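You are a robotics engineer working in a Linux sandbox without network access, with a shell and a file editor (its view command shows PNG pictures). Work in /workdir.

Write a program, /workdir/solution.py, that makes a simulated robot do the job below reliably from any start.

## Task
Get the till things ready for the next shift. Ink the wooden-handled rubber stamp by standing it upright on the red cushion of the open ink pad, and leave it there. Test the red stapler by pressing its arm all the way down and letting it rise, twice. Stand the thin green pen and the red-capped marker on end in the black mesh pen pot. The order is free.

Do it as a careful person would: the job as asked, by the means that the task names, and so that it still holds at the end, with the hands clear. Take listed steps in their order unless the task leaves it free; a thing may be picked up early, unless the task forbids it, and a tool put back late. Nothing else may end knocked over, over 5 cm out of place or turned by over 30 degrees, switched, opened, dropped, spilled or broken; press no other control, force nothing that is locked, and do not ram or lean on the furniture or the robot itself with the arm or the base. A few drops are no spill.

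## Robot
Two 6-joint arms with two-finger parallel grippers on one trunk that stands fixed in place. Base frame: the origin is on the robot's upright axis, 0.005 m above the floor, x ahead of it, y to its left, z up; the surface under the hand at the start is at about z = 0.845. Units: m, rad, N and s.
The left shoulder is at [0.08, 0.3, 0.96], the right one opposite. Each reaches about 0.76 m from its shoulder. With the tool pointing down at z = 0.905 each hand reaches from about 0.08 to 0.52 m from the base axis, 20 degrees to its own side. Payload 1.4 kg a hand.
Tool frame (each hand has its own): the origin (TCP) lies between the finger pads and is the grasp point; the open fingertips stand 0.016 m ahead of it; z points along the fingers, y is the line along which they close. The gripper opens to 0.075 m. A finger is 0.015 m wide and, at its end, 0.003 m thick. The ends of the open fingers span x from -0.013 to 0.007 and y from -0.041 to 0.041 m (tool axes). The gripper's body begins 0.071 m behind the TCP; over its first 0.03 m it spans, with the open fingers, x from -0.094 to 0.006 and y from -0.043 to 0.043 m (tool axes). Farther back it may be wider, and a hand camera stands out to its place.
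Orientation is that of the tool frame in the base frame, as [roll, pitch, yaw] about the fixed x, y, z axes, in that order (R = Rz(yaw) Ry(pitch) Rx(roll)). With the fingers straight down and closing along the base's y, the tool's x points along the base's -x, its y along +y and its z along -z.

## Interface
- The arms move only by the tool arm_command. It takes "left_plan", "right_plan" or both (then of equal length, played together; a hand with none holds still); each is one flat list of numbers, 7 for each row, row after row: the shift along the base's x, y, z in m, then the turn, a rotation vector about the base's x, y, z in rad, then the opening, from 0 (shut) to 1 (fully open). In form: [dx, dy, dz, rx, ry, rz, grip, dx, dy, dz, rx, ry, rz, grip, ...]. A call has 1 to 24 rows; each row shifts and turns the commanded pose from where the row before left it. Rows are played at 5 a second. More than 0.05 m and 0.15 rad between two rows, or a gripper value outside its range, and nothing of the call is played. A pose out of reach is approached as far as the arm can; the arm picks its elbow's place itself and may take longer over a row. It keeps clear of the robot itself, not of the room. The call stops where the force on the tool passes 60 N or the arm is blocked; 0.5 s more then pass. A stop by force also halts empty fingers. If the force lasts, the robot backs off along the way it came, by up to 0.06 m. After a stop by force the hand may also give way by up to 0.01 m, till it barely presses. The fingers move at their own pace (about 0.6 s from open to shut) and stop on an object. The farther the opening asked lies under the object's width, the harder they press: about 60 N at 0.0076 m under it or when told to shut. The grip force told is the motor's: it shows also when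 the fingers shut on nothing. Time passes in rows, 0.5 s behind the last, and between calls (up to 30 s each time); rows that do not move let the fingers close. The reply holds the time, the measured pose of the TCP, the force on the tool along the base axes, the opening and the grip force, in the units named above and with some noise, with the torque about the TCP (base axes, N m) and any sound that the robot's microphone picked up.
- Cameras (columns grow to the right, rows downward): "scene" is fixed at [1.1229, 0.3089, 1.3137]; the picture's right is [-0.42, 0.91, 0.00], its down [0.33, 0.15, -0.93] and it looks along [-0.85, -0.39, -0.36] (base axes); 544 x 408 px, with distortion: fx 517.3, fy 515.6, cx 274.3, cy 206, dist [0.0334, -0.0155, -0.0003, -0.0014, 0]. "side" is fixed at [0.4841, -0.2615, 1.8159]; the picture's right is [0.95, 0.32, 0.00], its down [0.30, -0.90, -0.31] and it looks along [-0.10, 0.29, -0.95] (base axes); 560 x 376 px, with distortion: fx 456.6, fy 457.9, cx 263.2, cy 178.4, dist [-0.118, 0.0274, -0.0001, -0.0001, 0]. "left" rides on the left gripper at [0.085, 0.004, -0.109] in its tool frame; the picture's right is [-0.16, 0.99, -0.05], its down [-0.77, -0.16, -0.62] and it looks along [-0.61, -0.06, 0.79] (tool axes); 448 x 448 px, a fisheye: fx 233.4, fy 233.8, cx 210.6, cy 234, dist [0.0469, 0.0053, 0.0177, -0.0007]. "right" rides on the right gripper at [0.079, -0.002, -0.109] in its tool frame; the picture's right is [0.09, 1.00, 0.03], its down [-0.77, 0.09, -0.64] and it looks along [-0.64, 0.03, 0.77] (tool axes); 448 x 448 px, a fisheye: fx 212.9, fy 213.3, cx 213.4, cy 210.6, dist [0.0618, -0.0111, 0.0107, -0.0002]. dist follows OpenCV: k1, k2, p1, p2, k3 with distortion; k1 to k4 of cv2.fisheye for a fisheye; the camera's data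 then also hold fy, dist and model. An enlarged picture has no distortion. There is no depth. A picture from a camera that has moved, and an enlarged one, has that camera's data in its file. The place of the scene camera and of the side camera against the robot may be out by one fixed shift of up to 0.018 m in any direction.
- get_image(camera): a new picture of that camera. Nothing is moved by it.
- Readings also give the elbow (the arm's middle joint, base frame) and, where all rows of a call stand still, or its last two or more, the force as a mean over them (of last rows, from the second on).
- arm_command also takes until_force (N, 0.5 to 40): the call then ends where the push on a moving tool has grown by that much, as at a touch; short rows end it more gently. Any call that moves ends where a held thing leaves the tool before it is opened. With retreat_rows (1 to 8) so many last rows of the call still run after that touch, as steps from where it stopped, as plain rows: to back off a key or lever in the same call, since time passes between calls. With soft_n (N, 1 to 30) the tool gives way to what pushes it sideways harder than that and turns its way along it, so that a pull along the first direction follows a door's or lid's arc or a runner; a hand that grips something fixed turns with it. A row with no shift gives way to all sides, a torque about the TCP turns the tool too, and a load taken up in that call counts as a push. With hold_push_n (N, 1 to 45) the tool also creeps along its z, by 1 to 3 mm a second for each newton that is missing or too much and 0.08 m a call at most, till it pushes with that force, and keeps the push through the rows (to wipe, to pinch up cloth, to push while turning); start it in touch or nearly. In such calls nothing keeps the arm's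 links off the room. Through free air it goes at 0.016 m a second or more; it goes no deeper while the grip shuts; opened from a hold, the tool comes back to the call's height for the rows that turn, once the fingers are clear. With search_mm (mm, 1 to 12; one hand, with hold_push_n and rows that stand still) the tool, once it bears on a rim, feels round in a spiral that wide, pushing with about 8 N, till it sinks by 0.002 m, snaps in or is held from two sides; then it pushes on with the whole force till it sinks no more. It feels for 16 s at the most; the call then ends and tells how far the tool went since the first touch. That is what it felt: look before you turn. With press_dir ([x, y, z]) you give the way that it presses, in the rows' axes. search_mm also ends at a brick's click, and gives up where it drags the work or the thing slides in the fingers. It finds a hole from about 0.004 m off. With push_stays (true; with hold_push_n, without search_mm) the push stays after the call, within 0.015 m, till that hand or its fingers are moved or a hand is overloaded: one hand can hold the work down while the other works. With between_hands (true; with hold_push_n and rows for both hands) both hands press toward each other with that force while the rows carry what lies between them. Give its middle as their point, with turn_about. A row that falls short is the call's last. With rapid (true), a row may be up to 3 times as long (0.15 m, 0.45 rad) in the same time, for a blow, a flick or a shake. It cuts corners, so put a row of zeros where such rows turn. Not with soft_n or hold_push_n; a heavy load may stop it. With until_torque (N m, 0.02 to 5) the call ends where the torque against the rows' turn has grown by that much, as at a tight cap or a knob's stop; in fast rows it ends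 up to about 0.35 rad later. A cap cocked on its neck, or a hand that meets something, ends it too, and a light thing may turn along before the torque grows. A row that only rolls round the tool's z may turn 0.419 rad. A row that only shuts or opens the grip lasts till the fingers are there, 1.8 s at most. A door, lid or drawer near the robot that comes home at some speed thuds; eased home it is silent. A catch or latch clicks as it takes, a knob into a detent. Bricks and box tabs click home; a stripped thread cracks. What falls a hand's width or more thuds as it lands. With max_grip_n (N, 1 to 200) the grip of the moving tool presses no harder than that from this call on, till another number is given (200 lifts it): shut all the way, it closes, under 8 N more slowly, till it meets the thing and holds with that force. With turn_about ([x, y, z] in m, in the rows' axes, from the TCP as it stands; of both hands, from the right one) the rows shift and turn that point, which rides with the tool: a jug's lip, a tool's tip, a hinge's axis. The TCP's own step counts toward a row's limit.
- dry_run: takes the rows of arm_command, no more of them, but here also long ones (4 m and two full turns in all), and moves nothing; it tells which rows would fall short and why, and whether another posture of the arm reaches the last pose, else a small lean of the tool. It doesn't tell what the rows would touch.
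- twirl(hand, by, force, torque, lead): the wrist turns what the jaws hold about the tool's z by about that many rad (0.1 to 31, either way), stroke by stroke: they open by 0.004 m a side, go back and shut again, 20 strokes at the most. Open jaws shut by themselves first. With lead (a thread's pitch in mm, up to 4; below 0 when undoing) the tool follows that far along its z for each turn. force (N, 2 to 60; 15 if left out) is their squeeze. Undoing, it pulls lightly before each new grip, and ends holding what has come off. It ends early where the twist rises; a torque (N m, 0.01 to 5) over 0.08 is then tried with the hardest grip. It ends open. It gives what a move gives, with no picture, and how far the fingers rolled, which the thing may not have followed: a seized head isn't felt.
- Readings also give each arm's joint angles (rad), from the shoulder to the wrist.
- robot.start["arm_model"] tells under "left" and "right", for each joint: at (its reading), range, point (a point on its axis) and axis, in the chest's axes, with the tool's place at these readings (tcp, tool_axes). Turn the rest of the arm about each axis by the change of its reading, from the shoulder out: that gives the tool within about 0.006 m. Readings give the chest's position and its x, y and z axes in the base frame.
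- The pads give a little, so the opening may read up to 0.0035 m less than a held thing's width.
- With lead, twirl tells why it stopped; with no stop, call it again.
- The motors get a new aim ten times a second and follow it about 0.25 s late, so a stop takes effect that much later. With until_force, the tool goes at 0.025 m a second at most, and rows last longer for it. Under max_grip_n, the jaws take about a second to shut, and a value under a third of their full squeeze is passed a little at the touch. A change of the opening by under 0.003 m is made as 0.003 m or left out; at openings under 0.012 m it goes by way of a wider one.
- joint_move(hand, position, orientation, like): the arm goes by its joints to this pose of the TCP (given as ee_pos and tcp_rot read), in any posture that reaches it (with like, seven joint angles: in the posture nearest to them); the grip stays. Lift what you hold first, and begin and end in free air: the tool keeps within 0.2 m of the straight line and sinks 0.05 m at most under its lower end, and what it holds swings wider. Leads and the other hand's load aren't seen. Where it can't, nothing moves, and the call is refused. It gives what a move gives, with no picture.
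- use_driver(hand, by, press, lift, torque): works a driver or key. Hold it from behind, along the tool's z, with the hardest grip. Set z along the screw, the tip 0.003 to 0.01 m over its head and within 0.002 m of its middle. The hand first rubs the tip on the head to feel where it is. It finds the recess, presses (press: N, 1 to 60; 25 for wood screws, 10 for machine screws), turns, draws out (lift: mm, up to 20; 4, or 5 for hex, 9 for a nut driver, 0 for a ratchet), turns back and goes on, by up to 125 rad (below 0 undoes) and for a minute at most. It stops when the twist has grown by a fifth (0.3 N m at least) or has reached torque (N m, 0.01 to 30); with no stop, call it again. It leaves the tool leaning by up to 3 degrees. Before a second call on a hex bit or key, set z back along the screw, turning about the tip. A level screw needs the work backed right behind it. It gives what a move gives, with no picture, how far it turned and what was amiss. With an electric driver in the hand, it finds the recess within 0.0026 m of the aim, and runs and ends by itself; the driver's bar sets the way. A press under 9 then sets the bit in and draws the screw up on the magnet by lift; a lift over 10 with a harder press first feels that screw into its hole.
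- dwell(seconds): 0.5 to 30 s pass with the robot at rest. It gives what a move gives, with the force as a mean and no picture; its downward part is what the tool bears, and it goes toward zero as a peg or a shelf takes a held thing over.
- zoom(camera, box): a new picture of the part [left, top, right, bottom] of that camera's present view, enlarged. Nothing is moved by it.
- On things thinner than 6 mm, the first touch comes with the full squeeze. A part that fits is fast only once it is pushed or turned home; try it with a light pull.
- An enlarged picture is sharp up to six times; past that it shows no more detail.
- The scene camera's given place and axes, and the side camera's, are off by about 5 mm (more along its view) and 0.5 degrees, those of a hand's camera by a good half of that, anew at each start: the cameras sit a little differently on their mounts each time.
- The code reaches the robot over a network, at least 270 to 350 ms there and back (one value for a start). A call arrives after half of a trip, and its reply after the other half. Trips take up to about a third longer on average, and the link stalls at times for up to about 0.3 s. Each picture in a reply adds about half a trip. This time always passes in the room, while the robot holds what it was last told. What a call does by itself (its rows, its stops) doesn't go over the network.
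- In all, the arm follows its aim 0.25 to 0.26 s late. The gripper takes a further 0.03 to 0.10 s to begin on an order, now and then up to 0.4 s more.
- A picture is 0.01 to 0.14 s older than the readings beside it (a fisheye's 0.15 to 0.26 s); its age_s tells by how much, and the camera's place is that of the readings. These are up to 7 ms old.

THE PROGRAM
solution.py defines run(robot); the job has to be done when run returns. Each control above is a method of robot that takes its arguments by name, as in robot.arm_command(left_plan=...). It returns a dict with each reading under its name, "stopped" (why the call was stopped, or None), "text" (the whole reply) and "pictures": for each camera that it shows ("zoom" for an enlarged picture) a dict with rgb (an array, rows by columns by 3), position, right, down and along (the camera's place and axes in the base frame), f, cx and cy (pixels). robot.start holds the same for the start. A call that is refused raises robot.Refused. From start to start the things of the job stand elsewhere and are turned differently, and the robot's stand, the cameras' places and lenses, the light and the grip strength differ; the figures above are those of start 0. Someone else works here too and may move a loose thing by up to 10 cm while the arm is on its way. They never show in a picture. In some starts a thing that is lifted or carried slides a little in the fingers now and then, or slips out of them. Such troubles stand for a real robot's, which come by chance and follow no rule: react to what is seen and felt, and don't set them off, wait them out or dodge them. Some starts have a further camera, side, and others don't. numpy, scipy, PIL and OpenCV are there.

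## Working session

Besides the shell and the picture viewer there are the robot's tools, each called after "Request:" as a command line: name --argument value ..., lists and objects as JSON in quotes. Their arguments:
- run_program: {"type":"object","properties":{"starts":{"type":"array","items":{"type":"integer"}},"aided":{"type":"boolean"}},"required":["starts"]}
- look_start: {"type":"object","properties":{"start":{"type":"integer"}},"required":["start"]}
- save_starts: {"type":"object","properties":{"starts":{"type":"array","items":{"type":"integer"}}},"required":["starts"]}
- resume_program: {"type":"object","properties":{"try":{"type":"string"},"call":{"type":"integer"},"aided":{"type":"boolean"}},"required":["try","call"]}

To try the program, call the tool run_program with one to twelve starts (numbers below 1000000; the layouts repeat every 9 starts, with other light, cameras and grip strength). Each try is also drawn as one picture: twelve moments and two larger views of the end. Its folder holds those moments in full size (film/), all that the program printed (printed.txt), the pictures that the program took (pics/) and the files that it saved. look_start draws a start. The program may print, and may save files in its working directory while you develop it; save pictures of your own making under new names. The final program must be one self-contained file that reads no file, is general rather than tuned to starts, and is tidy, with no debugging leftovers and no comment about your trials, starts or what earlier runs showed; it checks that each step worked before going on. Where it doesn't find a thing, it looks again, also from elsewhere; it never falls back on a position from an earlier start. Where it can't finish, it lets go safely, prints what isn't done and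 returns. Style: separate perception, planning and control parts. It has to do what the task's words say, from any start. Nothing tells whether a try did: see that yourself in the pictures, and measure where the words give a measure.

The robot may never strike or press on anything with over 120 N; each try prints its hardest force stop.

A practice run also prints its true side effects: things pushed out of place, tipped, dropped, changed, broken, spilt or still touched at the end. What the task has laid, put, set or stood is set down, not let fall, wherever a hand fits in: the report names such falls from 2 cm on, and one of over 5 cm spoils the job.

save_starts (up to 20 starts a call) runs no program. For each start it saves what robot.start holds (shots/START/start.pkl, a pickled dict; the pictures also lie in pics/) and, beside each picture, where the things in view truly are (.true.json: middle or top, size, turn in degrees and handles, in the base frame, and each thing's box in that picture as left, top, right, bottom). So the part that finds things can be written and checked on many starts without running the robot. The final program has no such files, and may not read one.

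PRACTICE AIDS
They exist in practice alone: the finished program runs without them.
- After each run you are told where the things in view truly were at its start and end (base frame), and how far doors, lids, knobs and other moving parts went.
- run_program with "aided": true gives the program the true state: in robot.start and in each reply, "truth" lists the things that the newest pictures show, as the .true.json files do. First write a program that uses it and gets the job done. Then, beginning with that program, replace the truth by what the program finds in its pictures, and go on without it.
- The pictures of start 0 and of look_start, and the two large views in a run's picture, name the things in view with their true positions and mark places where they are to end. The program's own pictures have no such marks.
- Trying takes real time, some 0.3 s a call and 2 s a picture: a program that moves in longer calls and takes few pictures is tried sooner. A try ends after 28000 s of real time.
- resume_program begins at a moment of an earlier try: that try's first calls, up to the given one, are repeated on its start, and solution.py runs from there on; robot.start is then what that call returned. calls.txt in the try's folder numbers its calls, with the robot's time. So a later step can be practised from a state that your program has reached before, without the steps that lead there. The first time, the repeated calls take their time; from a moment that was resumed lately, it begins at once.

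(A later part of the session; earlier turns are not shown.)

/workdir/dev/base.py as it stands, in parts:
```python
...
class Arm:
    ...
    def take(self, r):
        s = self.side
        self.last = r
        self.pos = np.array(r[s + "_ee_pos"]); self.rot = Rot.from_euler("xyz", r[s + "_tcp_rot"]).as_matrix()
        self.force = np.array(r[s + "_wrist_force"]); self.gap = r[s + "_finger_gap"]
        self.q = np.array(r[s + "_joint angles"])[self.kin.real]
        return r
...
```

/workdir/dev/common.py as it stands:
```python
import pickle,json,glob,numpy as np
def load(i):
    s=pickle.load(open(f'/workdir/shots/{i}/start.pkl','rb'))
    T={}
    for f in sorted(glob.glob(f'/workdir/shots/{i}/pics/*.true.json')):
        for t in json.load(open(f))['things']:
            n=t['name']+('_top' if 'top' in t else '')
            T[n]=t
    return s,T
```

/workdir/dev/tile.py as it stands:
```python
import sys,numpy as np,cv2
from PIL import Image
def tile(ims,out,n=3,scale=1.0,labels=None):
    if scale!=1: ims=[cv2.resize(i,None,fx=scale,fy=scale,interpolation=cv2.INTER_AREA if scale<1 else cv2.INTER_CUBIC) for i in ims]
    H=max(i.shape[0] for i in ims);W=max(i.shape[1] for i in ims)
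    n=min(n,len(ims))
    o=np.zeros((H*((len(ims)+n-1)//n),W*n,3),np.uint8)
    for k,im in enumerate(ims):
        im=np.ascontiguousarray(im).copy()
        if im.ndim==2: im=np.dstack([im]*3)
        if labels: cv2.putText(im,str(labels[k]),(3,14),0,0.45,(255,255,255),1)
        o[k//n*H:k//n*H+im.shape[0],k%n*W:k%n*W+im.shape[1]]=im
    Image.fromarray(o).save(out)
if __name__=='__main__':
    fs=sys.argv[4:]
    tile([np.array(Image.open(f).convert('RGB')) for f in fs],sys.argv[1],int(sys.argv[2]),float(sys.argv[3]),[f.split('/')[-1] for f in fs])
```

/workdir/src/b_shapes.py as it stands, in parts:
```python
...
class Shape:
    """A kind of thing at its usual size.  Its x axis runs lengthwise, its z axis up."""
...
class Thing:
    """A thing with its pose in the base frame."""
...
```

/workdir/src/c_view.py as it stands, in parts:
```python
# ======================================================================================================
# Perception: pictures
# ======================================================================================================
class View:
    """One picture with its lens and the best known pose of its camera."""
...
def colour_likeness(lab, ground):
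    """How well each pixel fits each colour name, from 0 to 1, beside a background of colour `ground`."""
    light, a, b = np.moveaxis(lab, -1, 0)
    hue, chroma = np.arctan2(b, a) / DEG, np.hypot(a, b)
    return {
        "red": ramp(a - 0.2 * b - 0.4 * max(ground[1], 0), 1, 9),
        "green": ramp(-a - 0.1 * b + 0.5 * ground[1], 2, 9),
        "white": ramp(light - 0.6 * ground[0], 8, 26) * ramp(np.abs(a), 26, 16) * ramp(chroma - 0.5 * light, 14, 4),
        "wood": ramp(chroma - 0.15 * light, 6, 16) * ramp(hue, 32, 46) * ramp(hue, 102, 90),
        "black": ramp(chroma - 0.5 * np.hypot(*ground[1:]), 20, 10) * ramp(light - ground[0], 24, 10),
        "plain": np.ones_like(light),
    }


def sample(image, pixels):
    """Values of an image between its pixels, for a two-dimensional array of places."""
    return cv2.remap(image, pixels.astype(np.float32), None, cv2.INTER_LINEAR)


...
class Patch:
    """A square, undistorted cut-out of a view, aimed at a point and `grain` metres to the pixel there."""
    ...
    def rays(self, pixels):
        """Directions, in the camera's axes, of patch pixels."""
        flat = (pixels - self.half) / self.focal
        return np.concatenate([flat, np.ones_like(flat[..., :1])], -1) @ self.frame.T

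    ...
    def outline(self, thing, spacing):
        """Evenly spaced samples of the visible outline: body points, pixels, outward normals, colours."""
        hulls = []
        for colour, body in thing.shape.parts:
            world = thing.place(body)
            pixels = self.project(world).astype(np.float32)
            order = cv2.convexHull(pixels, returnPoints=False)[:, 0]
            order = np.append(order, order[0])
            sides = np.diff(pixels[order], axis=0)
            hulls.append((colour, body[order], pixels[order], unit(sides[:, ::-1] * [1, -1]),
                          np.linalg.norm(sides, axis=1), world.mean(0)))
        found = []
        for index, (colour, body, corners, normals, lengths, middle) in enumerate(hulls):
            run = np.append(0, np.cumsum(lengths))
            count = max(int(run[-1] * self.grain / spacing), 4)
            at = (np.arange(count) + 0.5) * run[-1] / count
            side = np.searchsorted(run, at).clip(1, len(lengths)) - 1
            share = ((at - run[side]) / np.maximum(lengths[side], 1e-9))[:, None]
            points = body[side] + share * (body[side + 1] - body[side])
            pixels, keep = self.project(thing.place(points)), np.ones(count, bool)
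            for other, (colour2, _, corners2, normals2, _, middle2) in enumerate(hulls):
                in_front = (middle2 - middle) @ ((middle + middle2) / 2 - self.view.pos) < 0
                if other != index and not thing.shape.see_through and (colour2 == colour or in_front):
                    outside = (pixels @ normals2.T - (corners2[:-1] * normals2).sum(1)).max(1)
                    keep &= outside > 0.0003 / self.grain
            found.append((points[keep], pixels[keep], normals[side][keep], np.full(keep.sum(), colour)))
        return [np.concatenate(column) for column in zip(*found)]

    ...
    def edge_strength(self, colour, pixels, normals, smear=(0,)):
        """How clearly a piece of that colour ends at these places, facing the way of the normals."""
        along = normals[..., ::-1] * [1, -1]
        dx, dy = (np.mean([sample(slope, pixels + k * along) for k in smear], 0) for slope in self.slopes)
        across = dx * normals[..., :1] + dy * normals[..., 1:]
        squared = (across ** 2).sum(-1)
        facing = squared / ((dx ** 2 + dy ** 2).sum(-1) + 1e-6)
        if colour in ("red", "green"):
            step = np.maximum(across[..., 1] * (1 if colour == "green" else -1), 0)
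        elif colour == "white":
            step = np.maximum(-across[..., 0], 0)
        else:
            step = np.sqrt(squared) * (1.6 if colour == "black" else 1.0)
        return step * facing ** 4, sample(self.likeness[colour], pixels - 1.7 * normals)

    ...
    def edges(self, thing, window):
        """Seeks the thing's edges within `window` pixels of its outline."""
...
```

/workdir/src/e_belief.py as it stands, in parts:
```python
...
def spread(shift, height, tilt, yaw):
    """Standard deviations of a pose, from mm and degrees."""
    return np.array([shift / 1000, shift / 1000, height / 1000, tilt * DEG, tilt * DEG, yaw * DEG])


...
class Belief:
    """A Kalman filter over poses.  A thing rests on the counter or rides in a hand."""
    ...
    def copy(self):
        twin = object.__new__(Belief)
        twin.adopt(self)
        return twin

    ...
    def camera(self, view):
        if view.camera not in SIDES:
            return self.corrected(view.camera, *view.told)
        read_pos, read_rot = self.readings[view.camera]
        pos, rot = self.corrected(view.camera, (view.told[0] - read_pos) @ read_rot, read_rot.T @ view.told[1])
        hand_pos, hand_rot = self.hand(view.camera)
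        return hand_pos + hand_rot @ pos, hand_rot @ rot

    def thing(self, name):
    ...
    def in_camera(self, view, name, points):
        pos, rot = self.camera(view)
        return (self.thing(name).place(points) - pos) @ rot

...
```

View /workdir/dev/v/a.png

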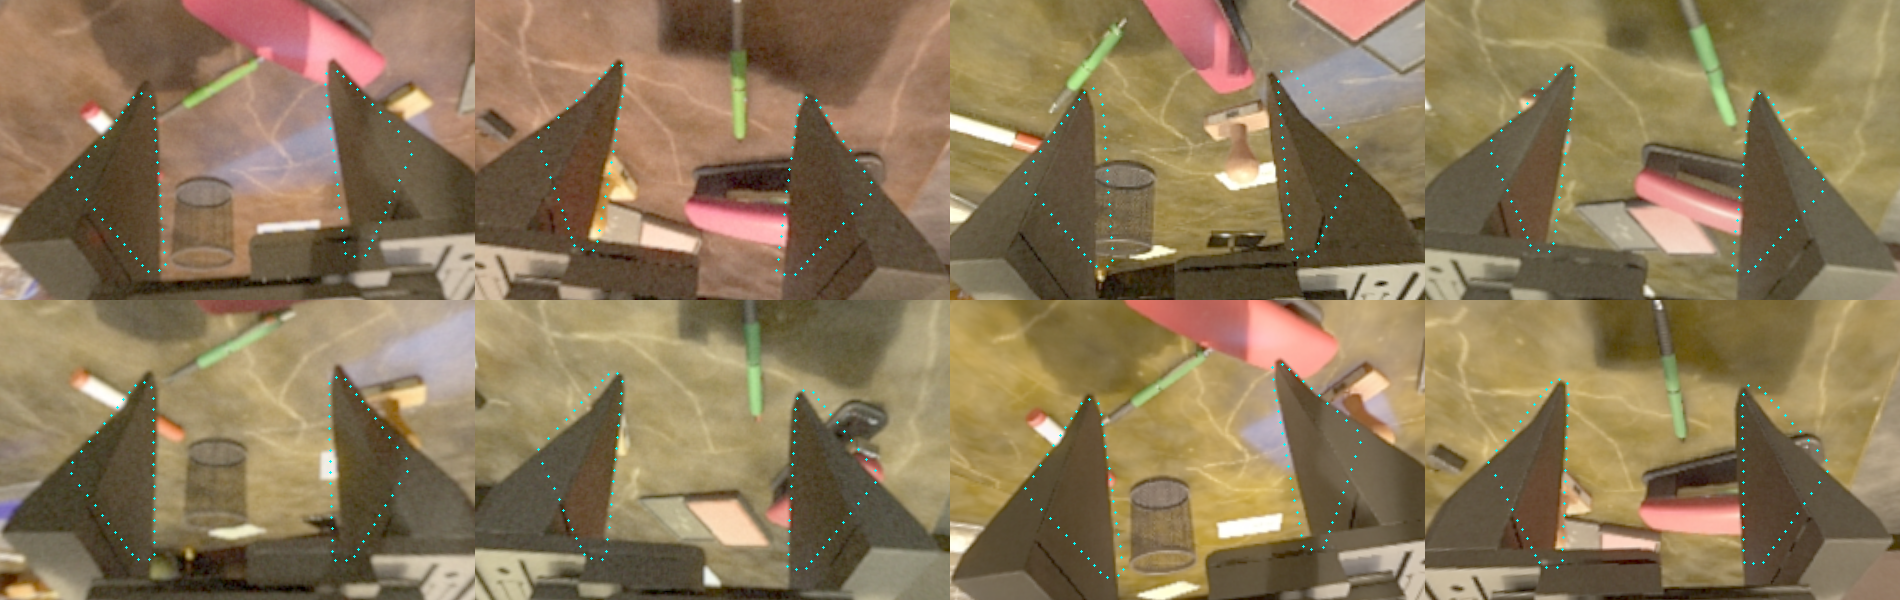

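```bash
cd /workdir; python3 - <<'E'
s=open('src/c_view.py').read()
s=s.replace('''        "plain": np.ones_like(light),
''','''        "dark": np.ones_like(light),
        "plain": np.ones_like(light),
''')
s=s.replace('''        if colour in ("red", "green"):
            step = np.maximum(across[..., 1] * (1 if colour == "green" else -1), 0)
        elif colour == "white":
            step = np.maximum(-across[..., 0], 0)
''','''        if colour in OUTWARD_STEP:
            step = np.maximum(across @ np.float32(OUTWARD_STEP[colour]), 0)
''')
s=s.replace('''def sample(image''','''# How L, a and b change on leaving a piece, for the colours where that is known.
OUTWARD_STEP = {"red": (0, -1, 0), "green": (0, 1, 0), "white": (-1, 0, 0), "dark": (1, 0, 0.6)}


def sample(image''')
s=s.replace('''np.ones(count, bool)''','''np.full(count, colour != "unused")''')
s=s.replace('''(colour2 == colour or in_front)''','''(colour2 in (colour, "unused") or in_front)''')
open('src/c_view.py','w').write(s)
E
cat > /tmp/f.py <<'E'
import sys; sys.path[:0]=['/workdir/dev']
from lib import *
import lib
def mk(p):
    # z, x near edge, x far edge, thickness
    S=[(p[0],4,p[1],p[2]),(8,6.5,p[3],p[4]),(-10,6.5,p[5],p[6]),(-30,6.5,p[7],p[8]),(-60,6.5,-90,27)]
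    sec=lambda z,a,b,t:[(a,37.5,z),(a,37.5+t,z),(b,37.5,z),(b,37.5+t/2,z)]
    return Shape(tuple((c,np.array(sec(*S[k])+sec(*S[k+1]))*[1,s,1]/1000) for s in (1,-1) for k,c in enumerate(['dark']*3+['unused'])),(),0,0.001)
p=np.array([16,0,2.5,-9,4.5,-27,8,-47,14.]); p0=p.copy()
lib.SHAPES['fingers']=mk(p)
items=[]
for i in range(70):
    s,T=load(i)
    for c in SIDES: items.append((c,s['pictures'][c],(np.array(s[c+'_ee_pos']),Rot.from_euler('xyz',s[c+'_tcp_rot']).as_matrix())))
lib.HAND_CAMERA_ERROR=spread(3,3,.3,.3)
for it in range(4):
    A=[];Bv=[];E=[];sup=[];ims=[]
    for c,pic,rd in items:
        lib.SHAPES['fingers']=mk(p)
        B=Belief(SIDES,0.85); B.readings[c]=rd; B.put(Thing('fingers',*rd),spread(.01,.01,.01,.01),c); v=View(c,pic)
        B2,e=fit(B,v,'fingers',[]); sup.append(e.support)
        if e.support<0.6: continue
        E.append(B2.mean[B.blocks[c]]); v.pos,v.rot=B2.camera(v); th=B2.thing('fingers')
        pa=Patch(v,th.middle,0.1,0.0006); pts,px,nr,_=pa.outline(th,0.002); ed=pa.edges(th,2)
        X=B2.in_camera(v,'fingers',ed.points); miss=(X*ed.planes).sum(1)
        sg=np.sign(((pa.rays(px+nr)-pa.rays(px))*ed.planes).sum(1)); off=-miss*sg/np.linalg.norm(X,axis=1)*pa.focal
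        J=np.zeros((len(px),len(p)))
        for k in range(len(p)):
            q=p.copy(); q[k]+=0.5; lib.SHAPES['fingers']=mk(q); _,p3,n3,_=pa.outline(th,0.0004); i=(np.linalg.norm(px[:,None]-p3,axis=-1)+5*(1-nr@n3.T)).argmin(1); J[:,k]=((p3[i]-px)*n3[i]).sum(1)/0.5
        A.append(J*ed.weights[:,None]);Bv.append(off*ed.weights)
    E=np.array(E); print(p,np.percentile(sup,[5,25,50,90]),len(E),'mean',E.mean(0)*1000,'sd',E.std(0)*1000,'rms px',np.sqrt(np.mean(np.concatenate(Bv)**2)))
    p+=1.5*np.linalg.lstsq(np.vstack(A+[np.eye(len(p))]),np.concatenate(Bv+[p0-p]),rcond=None)[0]
print(p)
E
time python3 /tmp/f.py
```

```text
[ 16.    0.    2.5  -9.    4.5 -27.    8.  -47.   14. ] [0.305 0.378 0.438 0.555] 1 mean [-0.062 -1.749 -0.178 -0.295  0.794  1.169] sd [0. 0. 0. 0. 0. 0.] rms px 0.7988775508336108
[ 17.38   -0.838   2.628 -12.525   4.128 -24.914   7.228 -44.243  15.611] [0.385 0.481 0.543 0.657] 32 mean [ 0.025 -0.039  1.549  0.059  0.646  0.014] sd [2.119 1.604 1.899 0.605 0.616 0.822] rms px 0.5934191847533592
[ 17.509  -2.734   4.729 -13.421   4.008 -26.094   7.144 -35.529  15.294] [0.416 0.483 0.545 0.671] 38 mean [-0.522  0.157  1.752  0.373  0.095 -0.326] sd [2.565 1.598 2.121 0.946 0.693 0.679] rms px 0.38888064741869277
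[ 17.284  -1.548   4.283 -12.16    3.971 -24.846   7.086 -38.079  15.177] [0.422 0.489 0.548 0.68 ] 44 mean [-0.462  0.199  1.349  0.236  0.153 -0.304] sd [2.487 1.671 2.101 0.805 0.681 0.684] rms px 0.3632730509618196
[ 17.071  -0.743   4.209 -12.131   3.989 -24.845   7.009 -36.875  15.055]
real	0m55.927s
user	0m53.209s
sys	0m1.412s
```

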